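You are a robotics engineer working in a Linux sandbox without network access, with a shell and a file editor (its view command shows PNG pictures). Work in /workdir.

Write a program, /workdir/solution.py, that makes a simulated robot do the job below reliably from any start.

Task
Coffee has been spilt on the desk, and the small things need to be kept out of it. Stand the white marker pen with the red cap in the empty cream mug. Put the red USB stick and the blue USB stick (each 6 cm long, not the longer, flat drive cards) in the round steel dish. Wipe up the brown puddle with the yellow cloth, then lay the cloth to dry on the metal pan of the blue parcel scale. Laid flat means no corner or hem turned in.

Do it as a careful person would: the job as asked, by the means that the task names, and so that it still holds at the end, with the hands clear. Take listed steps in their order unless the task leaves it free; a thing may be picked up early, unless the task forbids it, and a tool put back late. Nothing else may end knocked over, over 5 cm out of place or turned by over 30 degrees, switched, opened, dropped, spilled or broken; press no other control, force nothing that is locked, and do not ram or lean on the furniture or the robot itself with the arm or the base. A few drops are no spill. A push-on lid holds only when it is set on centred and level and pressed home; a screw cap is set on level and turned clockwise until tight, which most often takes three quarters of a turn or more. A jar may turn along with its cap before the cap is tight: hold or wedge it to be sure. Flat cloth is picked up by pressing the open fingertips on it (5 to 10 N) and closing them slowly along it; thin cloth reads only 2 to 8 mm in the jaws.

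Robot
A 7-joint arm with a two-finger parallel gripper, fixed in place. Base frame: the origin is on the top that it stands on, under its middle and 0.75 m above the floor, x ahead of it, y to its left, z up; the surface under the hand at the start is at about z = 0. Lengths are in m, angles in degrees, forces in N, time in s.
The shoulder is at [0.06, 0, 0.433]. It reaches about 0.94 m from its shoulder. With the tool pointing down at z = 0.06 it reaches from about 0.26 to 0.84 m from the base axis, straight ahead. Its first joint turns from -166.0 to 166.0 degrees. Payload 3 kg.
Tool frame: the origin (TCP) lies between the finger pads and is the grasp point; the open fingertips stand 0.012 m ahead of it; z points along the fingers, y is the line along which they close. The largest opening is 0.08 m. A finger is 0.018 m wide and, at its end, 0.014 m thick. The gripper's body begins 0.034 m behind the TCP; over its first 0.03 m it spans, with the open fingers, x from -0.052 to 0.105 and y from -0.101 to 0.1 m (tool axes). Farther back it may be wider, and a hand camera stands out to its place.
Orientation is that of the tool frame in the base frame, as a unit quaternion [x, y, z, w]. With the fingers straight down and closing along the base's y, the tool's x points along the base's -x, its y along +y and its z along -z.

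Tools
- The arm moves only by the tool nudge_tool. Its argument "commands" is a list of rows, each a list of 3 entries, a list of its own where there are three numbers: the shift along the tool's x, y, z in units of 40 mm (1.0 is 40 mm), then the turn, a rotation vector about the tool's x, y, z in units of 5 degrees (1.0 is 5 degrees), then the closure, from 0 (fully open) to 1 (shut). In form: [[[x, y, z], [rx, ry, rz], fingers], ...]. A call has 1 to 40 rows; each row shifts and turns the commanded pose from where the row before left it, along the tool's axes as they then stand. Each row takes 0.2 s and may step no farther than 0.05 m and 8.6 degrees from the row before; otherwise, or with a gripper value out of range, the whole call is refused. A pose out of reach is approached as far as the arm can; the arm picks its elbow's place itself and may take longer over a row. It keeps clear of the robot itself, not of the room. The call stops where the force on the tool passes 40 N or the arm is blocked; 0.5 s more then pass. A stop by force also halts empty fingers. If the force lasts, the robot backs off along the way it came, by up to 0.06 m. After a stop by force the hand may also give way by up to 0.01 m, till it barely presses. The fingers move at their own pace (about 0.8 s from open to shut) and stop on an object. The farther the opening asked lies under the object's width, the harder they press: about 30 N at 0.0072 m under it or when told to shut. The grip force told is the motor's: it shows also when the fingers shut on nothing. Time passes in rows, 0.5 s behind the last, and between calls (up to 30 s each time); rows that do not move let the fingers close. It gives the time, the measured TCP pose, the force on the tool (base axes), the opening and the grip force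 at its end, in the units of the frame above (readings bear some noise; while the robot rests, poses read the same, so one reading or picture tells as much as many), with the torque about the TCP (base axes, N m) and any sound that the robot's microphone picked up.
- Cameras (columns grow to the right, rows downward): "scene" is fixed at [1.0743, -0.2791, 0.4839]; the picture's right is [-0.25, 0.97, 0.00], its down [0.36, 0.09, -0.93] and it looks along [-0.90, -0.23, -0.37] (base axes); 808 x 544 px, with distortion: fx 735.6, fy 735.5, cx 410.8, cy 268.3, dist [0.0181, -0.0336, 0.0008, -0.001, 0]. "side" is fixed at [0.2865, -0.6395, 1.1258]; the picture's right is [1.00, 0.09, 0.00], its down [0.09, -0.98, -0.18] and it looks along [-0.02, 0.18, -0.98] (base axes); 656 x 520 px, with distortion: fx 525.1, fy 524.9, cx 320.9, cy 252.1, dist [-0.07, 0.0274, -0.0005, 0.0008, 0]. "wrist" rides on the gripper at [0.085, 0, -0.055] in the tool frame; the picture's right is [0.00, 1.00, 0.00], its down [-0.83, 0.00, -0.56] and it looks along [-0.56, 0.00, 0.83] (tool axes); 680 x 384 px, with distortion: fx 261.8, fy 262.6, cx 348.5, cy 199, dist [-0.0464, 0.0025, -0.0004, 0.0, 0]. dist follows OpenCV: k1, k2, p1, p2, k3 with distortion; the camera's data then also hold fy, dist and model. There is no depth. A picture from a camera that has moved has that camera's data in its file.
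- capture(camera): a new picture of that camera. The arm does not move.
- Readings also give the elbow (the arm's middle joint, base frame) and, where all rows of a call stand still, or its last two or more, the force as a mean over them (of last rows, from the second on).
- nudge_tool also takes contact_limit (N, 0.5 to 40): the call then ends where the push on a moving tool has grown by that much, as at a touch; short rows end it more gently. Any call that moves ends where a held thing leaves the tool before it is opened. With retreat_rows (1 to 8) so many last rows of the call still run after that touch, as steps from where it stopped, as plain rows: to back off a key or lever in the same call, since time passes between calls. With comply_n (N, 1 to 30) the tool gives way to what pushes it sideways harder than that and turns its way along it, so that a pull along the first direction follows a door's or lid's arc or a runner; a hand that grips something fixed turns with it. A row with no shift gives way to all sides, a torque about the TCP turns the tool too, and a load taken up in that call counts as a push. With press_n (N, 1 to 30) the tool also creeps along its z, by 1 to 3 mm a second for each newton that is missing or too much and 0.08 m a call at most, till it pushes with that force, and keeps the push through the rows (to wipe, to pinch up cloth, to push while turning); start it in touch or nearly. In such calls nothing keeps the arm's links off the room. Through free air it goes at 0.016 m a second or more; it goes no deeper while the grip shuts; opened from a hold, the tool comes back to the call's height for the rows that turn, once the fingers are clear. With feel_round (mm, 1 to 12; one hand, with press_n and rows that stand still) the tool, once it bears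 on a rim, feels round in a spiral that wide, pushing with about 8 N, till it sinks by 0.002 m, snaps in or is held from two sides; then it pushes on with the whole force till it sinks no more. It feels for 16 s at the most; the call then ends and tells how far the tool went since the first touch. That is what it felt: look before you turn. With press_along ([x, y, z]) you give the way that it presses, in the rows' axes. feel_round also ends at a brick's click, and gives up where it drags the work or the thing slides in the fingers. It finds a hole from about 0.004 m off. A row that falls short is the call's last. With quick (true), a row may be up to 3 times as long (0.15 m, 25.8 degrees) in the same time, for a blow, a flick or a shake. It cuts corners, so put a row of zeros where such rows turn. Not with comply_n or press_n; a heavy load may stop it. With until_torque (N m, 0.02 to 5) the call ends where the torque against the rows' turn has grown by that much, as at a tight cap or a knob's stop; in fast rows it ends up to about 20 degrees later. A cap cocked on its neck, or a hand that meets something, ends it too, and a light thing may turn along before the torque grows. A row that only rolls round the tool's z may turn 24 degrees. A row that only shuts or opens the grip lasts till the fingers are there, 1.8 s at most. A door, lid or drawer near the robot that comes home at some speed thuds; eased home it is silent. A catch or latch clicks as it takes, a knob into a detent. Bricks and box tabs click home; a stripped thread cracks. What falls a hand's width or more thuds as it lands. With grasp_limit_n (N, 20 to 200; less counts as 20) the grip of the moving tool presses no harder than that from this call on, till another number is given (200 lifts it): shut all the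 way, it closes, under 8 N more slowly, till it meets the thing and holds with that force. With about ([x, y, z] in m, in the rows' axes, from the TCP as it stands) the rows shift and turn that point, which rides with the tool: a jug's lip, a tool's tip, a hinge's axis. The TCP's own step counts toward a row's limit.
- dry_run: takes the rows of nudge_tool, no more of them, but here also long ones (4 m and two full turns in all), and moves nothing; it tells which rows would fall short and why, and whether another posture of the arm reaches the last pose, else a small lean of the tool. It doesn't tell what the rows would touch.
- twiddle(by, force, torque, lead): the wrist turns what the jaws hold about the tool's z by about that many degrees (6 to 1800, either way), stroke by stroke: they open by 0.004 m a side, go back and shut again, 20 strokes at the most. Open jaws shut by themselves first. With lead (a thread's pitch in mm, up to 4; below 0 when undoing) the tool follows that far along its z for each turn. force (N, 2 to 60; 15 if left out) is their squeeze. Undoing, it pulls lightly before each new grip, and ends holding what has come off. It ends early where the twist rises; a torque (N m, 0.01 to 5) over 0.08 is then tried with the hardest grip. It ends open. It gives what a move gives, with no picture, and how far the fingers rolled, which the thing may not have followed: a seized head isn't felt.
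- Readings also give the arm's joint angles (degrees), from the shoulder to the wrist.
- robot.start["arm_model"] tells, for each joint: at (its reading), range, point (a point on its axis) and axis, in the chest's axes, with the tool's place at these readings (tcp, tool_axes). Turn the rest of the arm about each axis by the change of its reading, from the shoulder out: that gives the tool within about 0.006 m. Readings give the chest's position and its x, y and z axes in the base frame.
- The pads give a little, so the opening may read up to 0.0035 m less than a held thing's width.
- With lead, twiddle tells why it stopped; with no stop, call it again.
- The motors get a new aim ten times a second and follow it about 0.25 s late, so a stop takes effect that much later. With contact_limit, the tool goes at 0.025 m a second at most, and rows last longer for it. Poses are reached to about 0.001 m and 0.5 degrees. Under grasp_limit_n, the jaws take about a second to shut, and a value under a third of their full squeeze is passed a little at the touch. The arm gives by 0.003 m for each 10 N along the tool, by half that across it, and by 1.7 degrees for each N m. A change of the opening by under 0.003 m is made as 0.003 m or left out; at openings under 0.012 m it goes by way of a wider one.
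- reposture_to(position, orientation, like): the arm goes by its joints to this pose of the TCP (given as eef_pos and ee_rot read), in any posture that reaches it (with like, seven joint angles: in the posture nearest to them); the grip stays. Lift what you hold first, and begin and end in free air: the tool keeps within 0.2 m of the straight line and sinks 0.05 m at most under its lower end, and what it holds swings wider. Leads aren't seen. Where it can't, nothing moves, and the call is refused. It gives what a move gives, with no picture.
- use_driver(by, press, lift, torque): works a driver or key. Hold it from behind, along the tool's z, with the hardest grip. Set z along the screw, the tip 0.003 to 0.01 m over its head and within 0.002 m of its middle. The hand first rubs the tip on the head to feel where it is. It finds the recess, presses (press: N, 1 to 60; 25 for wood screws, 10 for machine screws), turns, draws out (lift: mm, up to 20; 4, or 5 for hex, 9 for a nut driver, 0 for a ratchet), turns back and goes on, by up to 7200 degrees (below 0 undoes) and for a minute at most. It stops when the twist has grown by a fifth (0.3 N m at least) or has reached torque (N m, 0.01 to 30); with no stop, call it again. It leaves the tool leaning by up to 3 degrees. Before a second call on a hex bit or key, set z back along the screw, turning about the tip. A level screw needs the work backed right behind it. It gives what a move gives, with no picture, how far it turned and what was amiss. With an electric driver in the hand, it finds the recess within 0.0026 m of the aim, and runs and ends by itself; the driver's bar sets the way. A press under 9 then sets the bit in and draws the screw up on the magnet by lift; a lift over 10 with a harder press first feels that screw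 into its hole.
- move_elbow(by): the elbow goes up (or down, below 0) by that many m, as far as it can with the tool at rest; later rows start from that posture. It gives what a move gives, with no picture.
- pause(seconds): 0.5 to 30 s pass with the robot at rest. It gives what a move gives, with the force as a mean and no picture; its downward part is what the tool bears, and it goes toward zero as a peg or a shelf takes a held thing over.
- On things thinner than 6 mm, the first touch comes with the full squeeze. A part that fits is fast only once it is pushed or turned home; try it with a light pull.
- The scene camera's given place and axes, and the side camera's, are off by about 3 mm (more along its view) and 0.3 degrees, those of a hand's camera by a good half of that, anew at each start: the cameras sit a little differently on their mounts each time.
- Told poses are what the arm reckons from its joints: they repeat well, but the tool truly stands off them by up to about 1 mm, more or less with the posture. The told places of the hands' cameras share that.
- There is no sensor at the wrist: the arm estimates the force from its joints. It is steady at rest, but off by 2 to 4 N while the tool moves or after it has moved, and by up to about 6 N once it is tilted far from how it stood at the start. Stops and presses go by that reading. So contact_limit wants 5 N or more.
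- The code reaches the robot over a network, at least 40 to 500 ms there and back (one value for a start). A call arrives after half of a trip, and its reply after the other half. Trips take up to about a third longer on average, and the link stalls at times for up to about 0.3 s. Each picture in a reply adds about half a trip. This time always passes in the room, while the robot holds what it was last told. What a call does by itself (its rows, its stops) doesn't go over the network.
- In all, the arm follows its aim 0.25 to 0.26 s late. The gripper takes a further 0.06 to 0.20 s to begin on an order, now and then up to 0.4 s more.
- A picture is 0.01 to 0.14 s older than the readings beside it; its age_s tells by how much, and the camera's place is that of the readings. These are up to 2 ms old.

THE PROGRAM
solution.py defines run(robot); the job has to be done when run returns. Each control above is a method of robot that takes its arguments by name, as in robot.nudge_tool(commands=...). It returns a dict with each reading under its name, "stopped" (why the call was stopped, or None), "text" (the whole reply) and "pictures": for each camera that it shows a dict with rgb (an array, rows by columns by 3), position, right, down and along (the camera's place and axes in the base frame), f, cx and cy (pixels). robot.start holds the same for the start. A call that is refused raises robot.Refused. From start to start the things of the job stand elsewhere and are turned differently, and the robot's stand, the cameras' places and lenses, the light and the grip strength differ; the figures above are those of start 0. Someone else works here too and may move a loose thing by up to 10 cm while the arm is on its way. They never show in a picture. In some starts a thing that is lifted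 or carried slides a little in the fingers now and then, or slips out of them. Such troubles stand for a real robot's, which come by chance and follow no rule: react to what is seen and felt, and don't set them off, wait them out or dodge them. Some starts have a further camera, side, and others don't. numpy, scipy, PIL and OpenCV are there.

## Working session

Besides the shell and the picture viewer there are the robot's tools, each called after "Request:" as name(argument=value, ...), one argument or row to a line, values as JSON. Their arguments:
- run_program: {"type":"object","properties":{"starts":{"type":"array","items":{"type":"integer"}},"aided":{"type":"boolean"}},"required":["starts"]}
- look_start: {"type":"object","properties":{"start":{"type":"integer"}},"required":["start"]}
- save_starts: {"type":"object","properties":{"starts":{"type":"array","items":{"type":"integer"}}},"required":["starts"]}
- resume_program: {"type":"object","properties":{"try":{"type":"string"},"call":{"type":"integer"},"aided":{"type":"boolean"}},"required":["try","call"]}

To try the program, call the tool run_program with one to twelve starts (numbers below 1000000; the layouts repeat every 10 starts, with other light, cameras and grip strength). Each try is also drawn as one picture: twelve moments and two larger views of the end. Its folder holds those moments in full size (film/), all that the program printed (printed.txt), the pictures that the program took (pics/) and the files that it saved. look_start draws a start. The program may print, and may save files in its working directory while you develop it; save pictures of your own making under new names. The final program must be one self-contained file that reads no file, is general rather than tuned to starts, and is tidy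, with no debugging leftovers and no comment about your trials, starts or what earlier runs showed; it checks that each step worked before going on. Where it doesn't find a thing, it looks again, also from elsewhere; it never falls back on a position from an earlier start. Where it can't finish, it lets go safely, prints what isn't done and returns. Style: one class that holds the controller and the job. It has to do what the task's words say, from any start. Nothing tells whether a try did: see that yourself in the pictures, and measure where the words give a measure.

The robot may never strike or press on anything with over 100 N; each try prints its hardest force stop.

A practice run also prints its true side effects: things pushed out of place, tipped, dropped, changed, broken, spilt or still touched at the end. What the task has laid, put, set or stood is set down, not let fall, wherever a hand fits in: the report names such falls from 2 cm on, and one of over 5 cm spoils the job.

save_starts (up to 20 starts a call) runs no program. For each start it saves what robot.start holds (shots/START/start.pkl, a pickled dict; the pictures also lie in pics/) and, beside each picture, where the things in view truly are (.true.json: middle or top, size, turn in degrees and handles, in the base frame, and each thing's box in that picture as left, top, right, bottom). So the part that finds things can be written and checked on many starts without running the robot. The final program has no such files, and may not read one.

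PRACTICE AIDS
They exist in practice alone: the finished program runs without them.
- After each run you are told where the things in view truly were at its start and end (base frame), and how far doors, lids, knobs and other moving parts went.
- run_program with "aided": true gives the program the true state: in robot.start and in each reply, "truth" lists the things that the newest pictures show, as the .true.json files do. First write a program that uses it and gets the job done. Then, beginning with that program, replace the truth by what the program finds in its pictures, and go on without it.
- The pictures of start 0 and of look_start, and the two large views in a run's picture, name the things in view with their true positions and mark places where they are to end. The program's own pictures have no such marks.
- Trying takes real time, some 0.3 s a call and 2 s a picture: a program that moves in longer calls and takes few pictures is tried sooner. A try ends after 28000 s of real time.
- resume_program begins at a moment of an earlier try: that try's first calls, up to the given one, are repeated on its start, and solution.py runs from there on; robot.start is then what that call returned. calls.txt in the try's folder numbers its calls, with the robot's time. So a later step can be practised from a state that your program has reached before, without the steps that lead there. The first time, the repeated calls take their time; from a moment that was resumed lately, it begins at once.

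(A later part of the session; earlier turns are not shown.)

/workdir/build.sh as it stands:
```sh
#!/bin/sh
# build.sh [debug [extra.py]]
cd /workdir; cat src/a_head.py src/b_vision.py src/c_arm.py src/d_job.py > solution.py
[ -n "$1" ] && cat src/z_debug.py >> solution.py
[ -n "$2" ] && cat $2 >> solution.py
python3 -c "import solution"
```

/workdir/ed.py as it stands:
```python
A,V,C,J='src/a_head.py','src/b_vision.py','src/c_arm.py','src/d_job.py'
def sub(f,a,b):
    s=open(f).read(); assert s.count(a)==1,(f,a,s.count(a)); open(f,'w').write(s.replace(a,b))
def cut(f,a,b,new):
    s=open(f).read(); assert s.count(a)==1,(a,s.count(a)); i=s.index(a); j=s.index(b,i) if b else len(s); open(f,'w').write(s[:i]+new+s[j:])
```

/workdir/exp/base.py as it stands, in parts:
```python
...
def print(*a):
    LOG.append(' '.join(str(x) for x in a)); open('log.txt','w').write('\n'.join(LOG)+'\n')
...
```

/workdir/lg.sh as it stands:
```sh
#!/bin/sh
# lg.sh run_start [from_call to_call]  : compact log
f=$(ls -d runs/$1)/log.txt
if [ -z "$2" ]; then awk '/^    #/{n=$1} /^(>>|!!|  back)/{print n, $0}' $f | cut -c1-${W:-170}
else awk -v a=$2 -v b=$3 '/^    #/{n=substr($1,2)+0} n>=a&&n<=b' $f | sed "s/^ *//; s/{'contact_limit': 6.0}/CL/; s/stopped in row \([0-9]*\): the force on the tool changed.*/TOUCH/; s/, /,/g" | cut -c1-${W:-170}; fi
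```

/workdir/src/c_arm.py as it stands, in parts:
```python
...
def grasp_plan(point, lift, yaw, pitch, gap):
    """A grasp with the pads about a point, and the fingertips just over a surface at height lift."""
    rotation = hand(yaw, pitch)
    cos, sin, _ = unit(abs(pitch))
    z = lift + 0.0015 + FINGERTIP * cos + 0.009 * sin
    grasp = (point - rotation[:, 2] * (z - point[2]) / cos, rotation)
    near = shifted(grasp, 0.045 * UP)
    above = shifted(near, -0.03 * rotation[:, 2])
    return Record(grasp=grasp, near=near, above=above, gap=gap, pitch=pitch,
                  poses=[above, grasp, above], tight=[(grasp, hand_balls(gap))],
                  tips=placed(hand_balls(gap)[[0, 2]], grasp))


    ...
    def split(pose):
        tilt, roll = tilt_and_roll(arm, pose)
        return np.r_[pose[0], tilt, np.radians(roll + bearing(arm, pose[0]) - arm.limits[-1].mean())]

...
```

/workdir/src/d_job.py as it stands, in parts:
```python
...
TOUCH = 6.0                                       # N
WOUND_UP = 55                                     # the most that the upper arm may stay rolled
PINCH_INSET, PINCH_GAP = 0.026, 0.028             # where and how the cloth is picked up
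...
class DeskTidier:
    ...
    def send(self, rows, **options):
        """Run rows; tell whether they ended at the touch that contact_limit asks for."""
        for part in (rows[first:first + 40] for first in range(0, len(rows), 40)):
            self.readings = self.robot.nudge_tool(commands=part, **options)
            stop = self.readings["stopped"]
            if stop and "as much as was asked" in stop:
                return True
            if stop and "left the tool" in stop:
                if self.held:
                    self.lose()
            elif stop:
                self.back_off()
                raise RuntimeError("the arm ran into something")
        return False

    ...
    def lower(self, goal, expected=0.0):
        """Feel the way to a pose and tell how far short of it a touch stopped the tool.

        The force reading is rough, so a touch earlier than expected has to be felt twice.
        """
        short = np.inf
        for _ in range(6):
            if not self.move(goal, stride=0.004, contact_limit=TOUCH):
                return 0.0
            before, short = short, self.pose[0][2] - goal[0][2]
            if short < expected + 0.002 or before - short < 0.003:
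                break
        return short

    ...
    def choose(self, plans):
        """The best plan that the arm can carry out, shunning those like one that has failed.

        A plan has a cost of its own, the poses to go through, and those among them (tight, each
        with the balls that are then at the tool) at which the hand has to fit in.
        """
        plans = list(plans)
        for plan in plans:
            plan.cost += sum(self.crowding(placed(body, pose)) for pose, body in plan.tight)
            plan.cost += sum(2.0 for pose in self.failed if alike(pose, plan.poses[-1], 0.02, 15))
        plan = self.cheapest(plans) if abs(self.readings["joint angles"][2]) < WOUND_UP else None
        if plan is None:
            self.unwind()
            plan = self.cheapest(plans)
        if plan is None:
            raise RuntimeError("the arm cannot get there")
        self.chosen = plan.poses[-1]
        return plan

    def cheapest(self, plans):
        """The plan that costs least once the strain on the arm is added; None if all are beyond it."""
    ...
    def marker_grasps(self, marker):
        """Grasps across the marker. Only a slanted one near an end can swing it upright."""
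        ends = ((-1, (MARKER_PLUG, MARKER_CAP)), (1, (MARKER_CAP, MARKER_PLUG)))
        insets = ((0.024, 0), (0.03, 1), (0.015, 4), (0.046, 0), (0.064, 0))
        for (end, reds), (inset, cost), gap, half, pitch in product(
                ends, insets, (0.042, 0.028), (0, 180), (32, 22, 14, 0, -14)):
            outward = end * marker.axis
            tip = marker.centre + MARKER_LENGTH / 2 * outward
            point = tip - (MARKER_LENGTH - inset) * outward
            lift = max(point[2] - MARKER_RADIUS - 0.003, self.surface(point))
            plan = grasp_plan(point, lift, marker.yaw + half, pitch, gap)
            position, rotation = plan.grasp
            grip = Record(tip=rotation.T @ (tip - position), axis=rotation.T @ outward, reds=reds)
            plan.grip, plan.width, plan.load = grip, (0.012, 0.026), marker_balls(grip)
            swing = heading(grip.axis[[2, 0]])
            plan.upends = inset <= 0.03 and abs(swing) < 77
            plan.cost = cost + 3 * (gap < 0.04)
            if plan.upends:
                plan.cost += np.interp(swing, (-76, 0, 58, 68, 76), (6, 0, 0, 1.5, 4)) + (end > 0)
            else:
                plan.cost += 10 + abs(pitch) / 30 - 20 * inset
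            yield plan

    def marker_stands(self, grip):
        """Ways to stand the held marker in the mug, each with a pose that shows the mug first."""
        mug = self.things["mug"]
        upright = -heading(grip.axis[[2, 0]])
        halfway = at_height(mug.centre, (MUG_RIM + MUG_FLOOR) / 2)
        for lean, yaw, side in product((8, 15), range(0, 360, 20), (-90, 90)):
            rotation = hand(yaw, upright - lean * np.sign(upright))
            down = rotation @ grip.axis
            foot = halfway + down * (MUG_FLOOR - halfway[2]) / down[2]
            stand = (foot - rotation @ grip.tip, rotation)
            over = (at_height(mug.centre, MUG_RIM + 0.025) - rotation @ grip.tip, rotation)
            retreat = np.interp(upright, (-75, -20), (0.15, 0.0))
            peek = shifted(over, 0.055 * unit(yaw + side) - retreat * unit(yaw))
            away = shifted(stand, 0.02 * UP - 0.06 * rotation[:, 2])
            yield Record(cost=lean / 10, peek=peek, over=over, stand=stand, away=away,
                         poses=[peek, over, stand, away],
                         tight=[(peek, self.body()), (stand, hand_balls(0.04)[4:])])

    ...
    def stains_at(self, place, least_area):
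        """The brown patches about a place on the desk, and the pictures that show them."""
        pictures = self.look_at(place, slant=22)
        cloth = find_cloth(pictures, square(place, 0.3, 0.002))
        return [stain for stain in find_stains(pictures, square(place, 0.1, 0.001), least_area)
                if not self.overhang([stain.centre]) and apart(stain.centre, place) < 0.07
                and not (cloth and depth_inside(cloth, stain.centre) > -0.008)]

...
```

View /workdir/v/a.png

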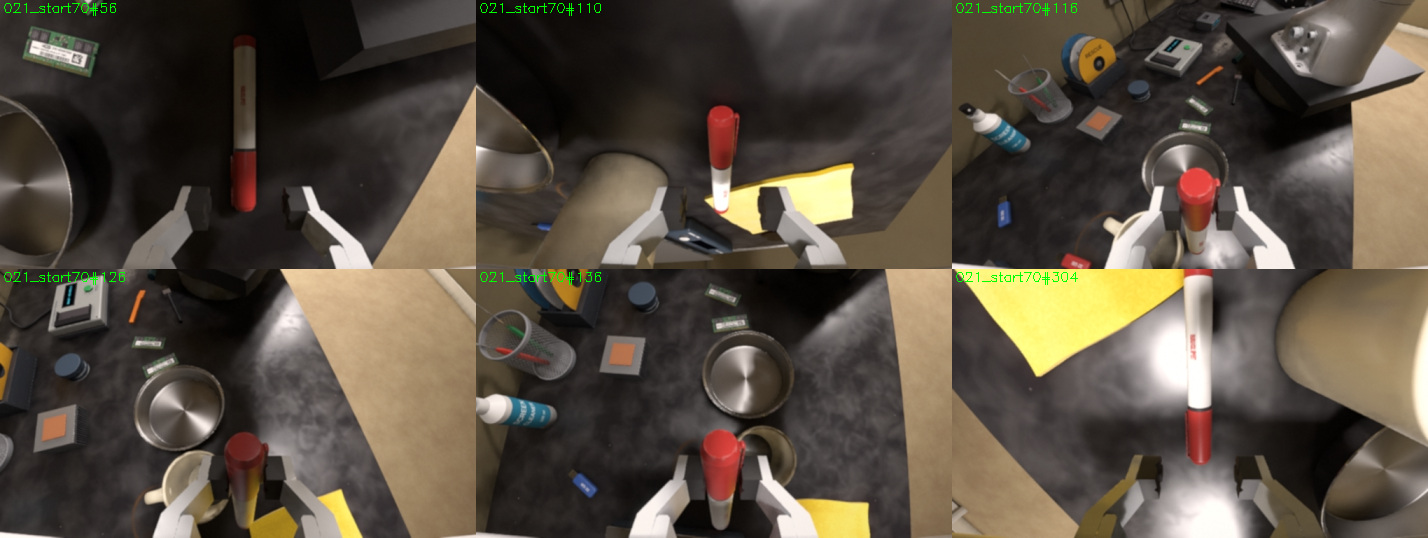

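```bash
cd /workdir && grep -h -A3 ">> unwind" runs/021_*/log.txt | grep -v "^--\|cap\|unwind\|choose" | sed "s/{'position.*} </ REPOST </; s/ F \[[^]]*\]//" | cut -c1-130; W=200 ./lg.sh 021_start70 330 338 | grep -v " cap" | cut -c1-150; echo 75;  grep -A9 "choose {grasp" runs/021_start75/log.txt | grep "choose\|TOUCH" | sed "s/{'contact_limit': 6.0}//; s/grip={[^}]*}//" | cut -c1-140;  grep -B2 "met something" runs/021_start75/log.txt | grep "#" | cut -c1-110; grep "TRUE marker" runs/021_start75/log.txt | tail -3;  W=140 ./lg.sh 021_start75 | grep "pick Run"
```

```text
    #157 t 189.3 5  <[335,-316,300] y-268 t55> gap 0.019 35.3 q [60,46,-102,154,-112,0,-10]  
!! REFUSED reposture_to it found no way there; nothing moved
    #166 t 204.5 5  <[335,-317,300] y-86 t12> gap 0.019 35.3 q [78,8,-129,144,16,52,24]  
!! REFUSED reposture_to it found no way there; nothing moved
    #170 t 212.4 6  <[333,-317,299] y37 t55> gap 0.019 35.2 q [91,-10,-120,139,-58,81,-30]  
!! REFUSED reposture_to it found no way there; nothing moved
    #184 t 235.1 4  <[335,-318,300] y-66 t-14> gap 0.08 0.0 q [19,-37,-74,154,-67,42,65]  
    #185 t 238.1 0  REPOST <[335,-318,300] y-49 t0> gap 0.08 0.0 q [-47,-9,-2,151,-1,38,0]  
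    #65 t 75.0 3  <[480,-4,300] y-257 t-56> gap 0.0799 0.1 q [-84,24,66,134,28,71,-130]  
    #66 t 79.0 0  REPOST <[480,-4,300] y0 t0> gap 0.0799 0.0 q [-1,-10,0,151,0,38,0]  
    #192 t 239.8 4  <[363,292,300] y37 t19> gap 0.0797 0.1 q [-25,1,68,136,1,63,5]  
    #193 t 242.6 0  REPOST <[363,291,300] y43 t0> gap 0.0797 0.1 q [42,-9,2,151,1,38,-1]  
    #116 t 139.0 4  <[478,-40,300] y-67 t-61> gap 0.016 31.0 q [110,62,-85,161,3,18,91]  
!! REFUSED reposture_to it found no way there; nothing moved
    #127 t 157.9 5  <[477,-39,299] y-63 t-60> gap 0.0799 0.2 q [111,62,-84,163,7,12,86]  
    #128 t 164.8 0  REPOST <[479,-40,300] y-5 t0> gap 0.0799 0.1 q [-3,-9,-2,151,0,38,0]  
= measure marker {centre=[333,-384,9] axis=[-205,979,0] yaw=101.9 lift=0 misfit=0.006392} cpu0.3
= choose {grasp=<[323,-340,15] y-78 t-14> gap=0.042 pitch=-14 grip={tip=[-108,0,33] axis=[-970,0,242]} upends=True cost=10.8 total=12.15} cpu0.1
#332 t 410.0 7  <[321,-333,90] y-78 t-13> F [1.3,-0.1,1.9] gap 0.042 0.0 q [-42,32,-1,151,28,-16,8]  
#333 t 412.3 8 CL <[324,-340,61] y-78 t-14> F [0.1,1.2,0.1] gap 0.042 0.0 q [-43,38,0,147,27,-18,8]  
= lower 0 cpu0.0
= still_there marker [1,-5,0] cpu0.0
#335 t 415.8 12 CL <[324,-344,14] y-78 t-14> F [-0.7,-0.4,1.3] gap 0.042 0.6 q [-47,48,2,142,24,-23,10]  
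= lower 0 cpu0.0
#336 t 417.2 1  <[324,-344,14] y-78 t-14> F [-0.5,0.6,0.0] gap 0.0182 35.3 q [-47,47,2,142,24,-23,10]  
#337 t 418.6 5  <[323,-338,70] y-77 t-14> F [1.3,1.3,-0.4] gap 0.0 27.0 q [-43,36,0,148,26,-18,8] stopped in row 4: the held thing left the tool; the 
!! pick RuntimeError('the marker slipped out of the fingers')
!! stand_marker RuntimeError('the marker slipped out of the fingers')
>> let_go None
#338 t 420.4 3  <[323,-338,70] y-77 t-14> F [1.4,0.8,-0.6] gap 0.02 0.0 q [-43,36,0,148,27,-18,8]  
75
  = choose {grasp=<[306,182,16] y8 t22> gap=0.042 pitch=22  upends=True cost=7.107 total=7.483} cpu0.0
  = choose {grasp=<[591,177,16] y-25 t31> gap=0.028 pitch=32  upends=False cost=40.09 total=40.41} cpu0.0
  = choose {grasp=<[574,185,16] y-25 t31> gap=0.042 pitch=32  upends=False cost=45.78 total=46.09} cpu0.0
  = choose {grasp=<[538,203,16] y-205 t31> gap=0.042 pitch=32  upends=True cost=47.86 total=48.63} cpu0.0
  = choose {grasp=<[631,158,16] y-25 t22> gap=0.042 pitch=22  upends=True cost=49.59 total=49.9} cpu0.0
  = choose {grasp=<[631,158,16] y-25 t22> gap=0.042 pitch=22  upends=True cost=51.52 total=51.83} cpu0.0
  = choose {grasp=<[371,161,14] y38 t0> gap=0.036 pitch=0 cost=6.377 total=6.891} cpu0.0
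  = choose {grasp=<[726,4,15] y-112 t-11> gap=0.036 pitch=-12 cost=1 total=2.555} cpu0.0
    #91 t 120.7 4 {'contact_limit': 6.0} <[592,178,31] y-25 t32> F [-1.1, 3.1, 2.1] gap 0.0277 0.1 q [3,57,11,
    #119 t 154.2 12 {'contact_limit': 6.0} <[573,184,62] y-25 t32> F [1.8, 1.7, 0.9] gap 0.0416 0.0 q [2,50,13
    #145 t 188.2 3 {'contact_limit': 6.0} <[534,205,68] y-205 t31> F [0.6, 1.4, 0.6] gap 0.0416 0.0 q [25,39,-
    #173 t 224.4 8 {'contact_limit': 6.0} <[631,158,46] y-25 t22> F [0.6, 0.7, 2.2] gap 0.0416 0.1 q [8,54,4,9
    #201 t 257.4 8 {'contact_limit': 6.0} <[632,158,46] y-25 t21> F [0.1, 2.2, 1.0] gap 0.0416 0.1 q [8,54,5,9
        TRUE marker pen [[0.266,0.177,0.009],-171.0,0]
        TRUE marker pen [[0.59,0.179,0.009],-26.0,179]
#91 !! pick RuntimeError('the hand met something on its way to the marker')
#119 !! pick RuntimeError('the hand met something on its way to the marker')
#145 !! pick RuntimeError('the hand met something on its way to the marker')
#173 !! pick RuntimeError('the hand met something on its way to the marker')
#201 !! pick RuntimeError('the hand met something on its way to the marker')
```

```bash
cd /workdir && cat > solution.py <<'E'
import numpy as np
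from scipy.spatial.transform import Rotation
def run(robot):
    r=robot.start; R=Rotation.from_quat(r['ee_rot']).as_matrix()
    up=(R.T@[0,0,0.012]/0.04).tolist()
    for i in range(6):
        c=robot.capture(camera='wrist')
        print([ (t['centre'],t.get('tilt')) for t in c.get('truth',[]) if t['name']=='marker pen'])
        r=robot.nudge_tool(commands=[[up,[0,0,0],1]])
        print(r['eef_pos'],r['finger_gap'],r['gripper_force'],r['ft_force'],r['stopped'])
E
python3 rd.py 3 0.7 021_start75:83,89,143; cp v/a.png v/b.png; W=140 ./lg.sh 021_start71 | grep "!! st.*Run\|pick" | cut -c1-100 | head -12
```

```text
#46 >> pick marker g
#65 !! stand_marker RuntimeError('the marker slipped out of the fingers')
#81 >> pick marker g
#112 >> pick red stick g
#130 !! stow_stick RuntimeError('the red stick slipped out of the fingers')
#139 >> pick blue stick g
#157 !! stow_stick RuntimeError('the blue stick slipped out of the fingers')
#166 >> pick blue stick g
#327 !! pick RuntimeError('the blue stick is nowhere to be seen')
#327 !! stow_stick RuntimeError('the blue stick is nowhere to be seen')
#334 >> pick blue stick g
#496 !! pick RuntimeError('the blue stick is nowhere to be seen')
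```

Request:
resume_program(
  try="021_start70",
  call=306,
  aided=true,
)

```text
start 70: the program ran to its end; ended at 388 s after 12 calls; force stops 1, the hardest at 40 N; side effects: none; picture: runs/022_start70/film.png
truly, at the start (base frame, m): marker pen middle [0.156, -0.171, 0.009], turned -15.0 degrees; mug top [0.262, -0.445, 0.007], turned -135.0 degrees; usb stick middle [0.235, -0.576, 0.005], turned -125.0 degrees; dish top [0.156, -0.367, 0.014], turned -138.0 degrees; usb stick middle [0.115, -0.699, 0.005], turned -168.0 degrees; yellow microfibre cloth middle [0.456, -0.46, 0.003], its own corners [[0.57, -0.452, 0.003], [0.451, -0.35, 0.006], [0.346, -0.467, 0.003], [0.465, -0.569, 0.005]], 100% lying open; parcel scale pan top [0.317, -0.687, 0.032], turned 135.0 degrees; mug middle [0.249, -0.458, 0.048], turned -135.0 degrees; steel parts dish middle [0.156, -0.367, 0.021], turned -138.0 degrees; returned memory module middle [0.049, -0.311, 0.002], turned 149.0 degrees; spare heat sink middle [-0.014, -0.509, 0.016], turned 135.0 degrees; spray head middle [-0.028, -0.693, 0.124], slid to 0.0 (shut 0.0, open 0.005); paste pot lid middle [-0.099, -0.41, 0.023], turned 135.0 degrees; spare memory module middle [-0.011, -0.279, 0.002], turned 116.0 degrees; thermal paste pot middle [-0.099, -0.41, 0.012], turned 135.0 degrees; rescue disc middle [-0.177, -0.488, 0.063], turned 135.0 degrees
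truly, at the end (base frame, m): marker pen middle [0.335, -0.377, 0.009], turned 110.0 degrees; mug top [0.262, -0.445, 0.007], turned -135.0 degrees; usb stick middle [0.235, -0.576, 0.005], turned -125.0 degrees; dish top [0.156, -0.367, 0.014], turned -138.0 degrees; usb stick middle [0.115, -0.699, 0.005], turned -168.0 degrees; yellow microfibre cloth middle [0.456, -0.46, 0.003], its own corners [[0.57, -0.452, 0.003], [0.451, -0.35, 0.006], [0.346, -0.467, 0.003], [0.465, -0.569, 0.005]], 100% lying open; parcel scale pan top [0.317, -0.687, 0.032], turned 135.0 degrees; mug middle [0.249, -0.458, 0.048], turned -135.0 degrees; steel parts dish middle [0.156, -0.367, 0.021], turned -138.0 degrees; scale tare key middle [0.346, -0.57, 0.024], slid to -0.0 (shut 0.0, open 0.002); returned memory module middle [0.049, -0.311, 0.002], turned 149.0 degrees; parcel scale middle [0.332, -0.672, 0.011], turned 135.0 degrees; scale pan middle [0.316, -0.688, 0.03], slid to -0.0 (shut 0.0, open 0.004); spare memory module middle [-0.011, -0.279, 0.002], turned 116.0 degrees; spare heat sink middle [-0.014, -0.509, 0.016], turned 135.0 degrees; dust brush middle [-0.039, -0.161, 0.005], turned 146.0 degrees
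truly, parts that move: spray head slides from 0 (shut) to 5 (open) mm: 0 at the start, 0 to 0 on the way, 0 at the end; scale tare key slides from 0 (shut) to 2 (open) mm: -0 at the start, -0 to -0 on the way, -0 at the end; scale pan slides from 0 (shut) to 4 (open) mm: -0 at the start, -0 to -0 on the way, -0 at the end
[([0.338, -0.386, 0.01], 19)]
[0.322, -0.3443, 0.0278] 0.0195 29.5 [0.4, -0.6, -0.1] None
[([0.338, -0.386, 0.014], 11)]
[0.3228, -0.3449, 0.0402] 0.0198 30.7 [1.1, -0.1, 0.9] None
[([0.337, -0.386, 0.021], 13)]
[0.3229, -0.3446, 0.0514] 0.0187 34.9 [0.1, -0.2, 0.3] None
[([0.337, -0.386, 0.032], 14)]
[0.3226, -0.3441, 0.0636] 0.019 34.8 [0.1, -1.1, 0.2] None
[([0.337, -0.385, 0.044], 16)]
[0.323, -0.3447, 0.0765] 0.0 26.8 [1.0, -0.6, 0.3] stopped in row 1: the held thing left the tool; the commanded pose is now the measured one
[([0.335, -0.377, 0.009], 18)]
[0.3224, -0.3442, 0.0885] 0.0 26.3 [1.3, -1.3, -0.8] None
```

View /workdir/v/b.png

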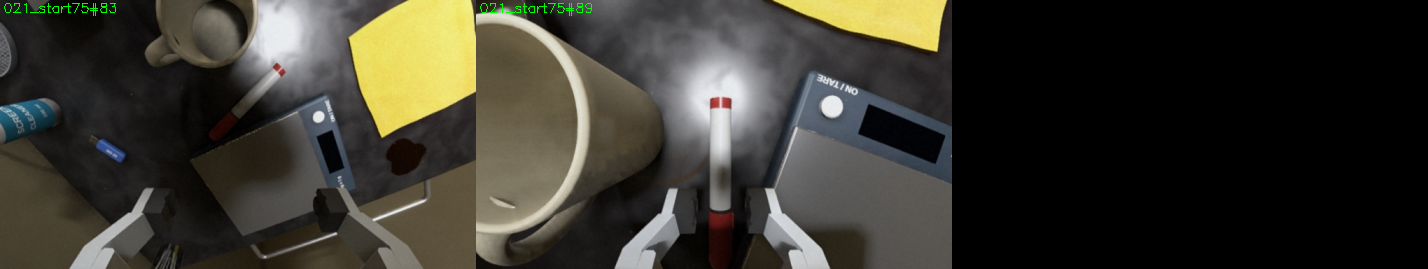

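```bash
cd /workdir && cat > t12.py <<'E'
import glob,re,sys,numpy as np,collections
rows=collections.defaultdict(list)
for g in sys.argv[1:]:
  for f in sorted(glob.glob(f'runs/{g}/log.txt')):
    L=open(f).read().split('\n')
    for i,l in enumerate(L):
        if '= choose {grasp' in l and 'grip=' in l:
            myaw=float(re.search(r'yaw=([-\d.]+)',[x for x in L[:i] if 'measure marker' in x][-1])[1]); y=int(re.search(r' y(-?\d+)',l)[1]); p=int(re.search(r'pitch=(-?\d+)',l)[1]); tx=int(re.search(r'tip=\[(-?\d+)',l)[1])
            same=abs((y-myaw+180)%360-180)<90
            held='cap' if same==(tx>0) else 'plug'
            gap=None; out='ok'; gs=[]
            for x in L[i+1:]:
                m=re.search(r'<\[-?\d+,-?\d+,(\d+)\].* gap ([\d.]+) ([\d.]+)',x)
                if m and float(m[3])>15:
                    gs.append(round(float(m[2])*1000,1))
                if 'INJECT' in x: out='inj'; break
                if 'left the tool' in x or 'slipped' in x: out='OUT@%d z%s'%(len(gs),m and m[1]); break
                if 'in_hand' in x:
                    a=np.array(eval(re.search(r'axis=(\[.*?\])',x)[1])); b=np.array(eval(re.search(r'axis=(\[.*?\])',l)[1])); d=np.degrees(np.arccos(min(1,a@b/1e6)))
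                    if d>7: out='swing%d'%d
                if '!!' in x or 'mug_in_view' in x or 'let_go' in x: break
            if gs: rows[held,p].append(f"{f[6:8]}.{f.split('start')[1][:-8]}:{gs[0]}"+('' if out=='ok' else ' '+out))
for k,v in sorted(rows.items()): print(k,len(v),'; '.join(v))
E
python3 t12.py '017*' '018*' '020*' '021*'
```

```text
('cap', -14) 5 20.77:19.5 swing24; 21.70:19.2 swing14; 21.70:19.2 swing24; 21.70:18.2 OUT@2 z70; 21.71:15.9
('cap', 0) 1 21.76:19.0
('cap', 14) 3 20.77:19.2; 21.70:19.2 OUT@2 z70; 21.77:19.5
('cap', 22) 4 18.54:19.4 swing9; 20.76:17.3; 21.74:19.0 inj; 21.76:19.4
('cap', 32) 24 17.40:19.0; 17.41:19.5; 17.44:19.2; 17.45:19.2; 17.46:19.2; 17.47:19.2; 17.49:19.4; 18.50:19.1; 18.51:19.4; 18.56:19.2; 18.57:19.2; 18.59:19.1; 20.70:19.2 OUT@2 z87; 20.70:19.0 inj; 20.71:19.1 inj; 20.72:19.0; 20.74:19.0 inj; 20.76:19.4 inj; 20.77:19.2 inj; 21.70:19.5 inj; 21.72:19.5; 21.73:17.6; 21.76:19.4 inj; 21.77:19.2 inj
('plug', 0) 1 21.79:15.7
('plug', 14) 3 20.71:0.0; 20.71:0.0; 21.79:16.0 swing8
('plug', 22) 5 18.55:15.8; 20.75:15.8 inj; 20.78:16.0; 21.71:15.9; 21.75:15.8 inj
('plug', 32) 22 17.42:16.3; 17.43:15.8; 17.48:15.8 swing80; 18.48:15.8 OUT@2 z86; 18.48:15.8 swing13; 18.52:15.9; 18.53:15.6; 20.70:15.8; 20.71:0.0; 20.71:0.0; 20.71:0.0; 20.72:15.8 inj; 20.73:16.1 inj; 20.74:16.0; 20.78:16.0 inj; 20.79:16.0 inj; 21.72:15.8 inj; 21.73:16.1 inj; 21.74:16.0; 21.78:16.0 inj; 21.78:16.0; 21.79:16.0 inj
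```

```bash
cd /workdir && grep -n "measure blue stick {" runs/021_start71/log.txt | cut -c1-150;  W=140 ./lg.sh 021_start71 | grep "still_there" | cut -c1-20; python3 rd.py 3 0.7 021_start71:171,178; cp v/a.png v/b.png
```

```text
215:  = measure blue stick {centre=[545,-406,4] axis=[-977,-211,0] yaw=-167.8 lift=0 misfit=0.007108} cpu0.2
823:  = measure blue stick {centre=[440,-229,18] axis=[-809,588,0] yaw=144 lift=0.014 misfit=0.01315} cpu0.2
999:  = measure blue stick {centre=[440,-230,18] axis=[-802,597,0] yaw=143.4 lift=0.014 misfit=0.01536} cpu0.2
#655 !! still_there 
#800 !! still_there 
```

View /workdir/v/b.png

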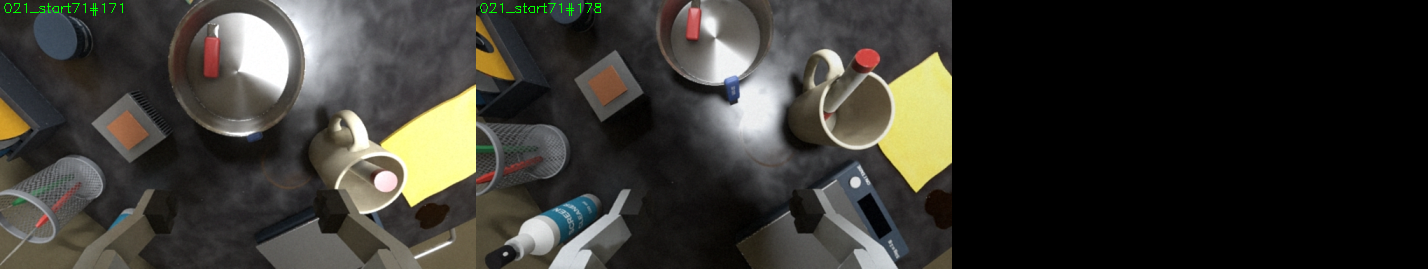

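```bash
cd /workdir && cat > /tmp/e.py <<'E'
from ed import *
sub(C,"FINGERTIP * cos + 0.009 * sin","FINGERTIP * cos + 0.0105 * sin")
sub(J,"""plan.upends = inset <= 0.03 and abs(swing) < 77""","""plan.upends = inset <= 0.03 and -20 < swing < 77""")
sub(J,"np.interp(swing, (-76, 0, 58, 68, 76), (6, 0, 0, 1.5, 4))","np.interp(swing, (58, 68, 76), (0, 1.5, 4))")
sub(J,"np.interp(upright, (-75, -20), (0.15, 0.0))","np.interp(upright, (-75, -20, 10, 45), (0.15, 0.0, 0.0, -0.07))")
sub(J,'''            if stop and "as much as was asked" in stop:
''','''            if stop and "force on the tool" in stop and "contact_limit" in options:
''')
sub(J,'''        plan = self.cheapest(plans) if abs(self.readings["joint angles"][2]) < WOUND_UP else None
        if plan is None:
''','''        wound_up = abs(self.readings["joint angles"][2]) > MOST_ROLL
        plan = None if wound_up and not self.held else self.cheapest(plans)
        if plan is None and not self.held:
''')
sub(J,"WOUND_UP = 55                                     # the most that the upper arm may stay rolled","MOST_ROLL = 55                                    # of the upper arm; beyond it the elbow flips")
sub(J,'''"""The brown patches about a place on the desk, and the pictures that show them."""''','''"""The brown patches that a close look shows about a place on the desk."""''')
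sub(J,'''        for _ in range(6):
            if self.bumps >= 3:''','''        for _ in range(8):
            if self.bumps >= 3:''')
E
python3 - < /tmp/e.py && ./build.sh debug && grep -h "stopped" runs/01[78]*/log.txt runs/02*/log.txt | sed 's/.*stopped in row [0-9]*//' | cut -c1-70 | sort | uniq -c
```

```text
      5 : the arm was blocked (forearm on something outside);  
      1 : the arm was blocked; the commanded pose is now the  
      3 : the arm was blocked; the commanded pose is now the m 
    393 : the force on the tool changed by as much as was ask 
     27 : the force on the tool changed by as much as was aske 
      1 : the force on the tool passed its limit at 40 N (the 
      1 : the force on the tool passed its limit at 40 N (the  
      1 : the held thing left the tool; the commanded pose is 
      4 : the held thing left the tool; the commanded pose is  
      1 : the held thing left the tool; the commanded pose is ['heard: thud']
```

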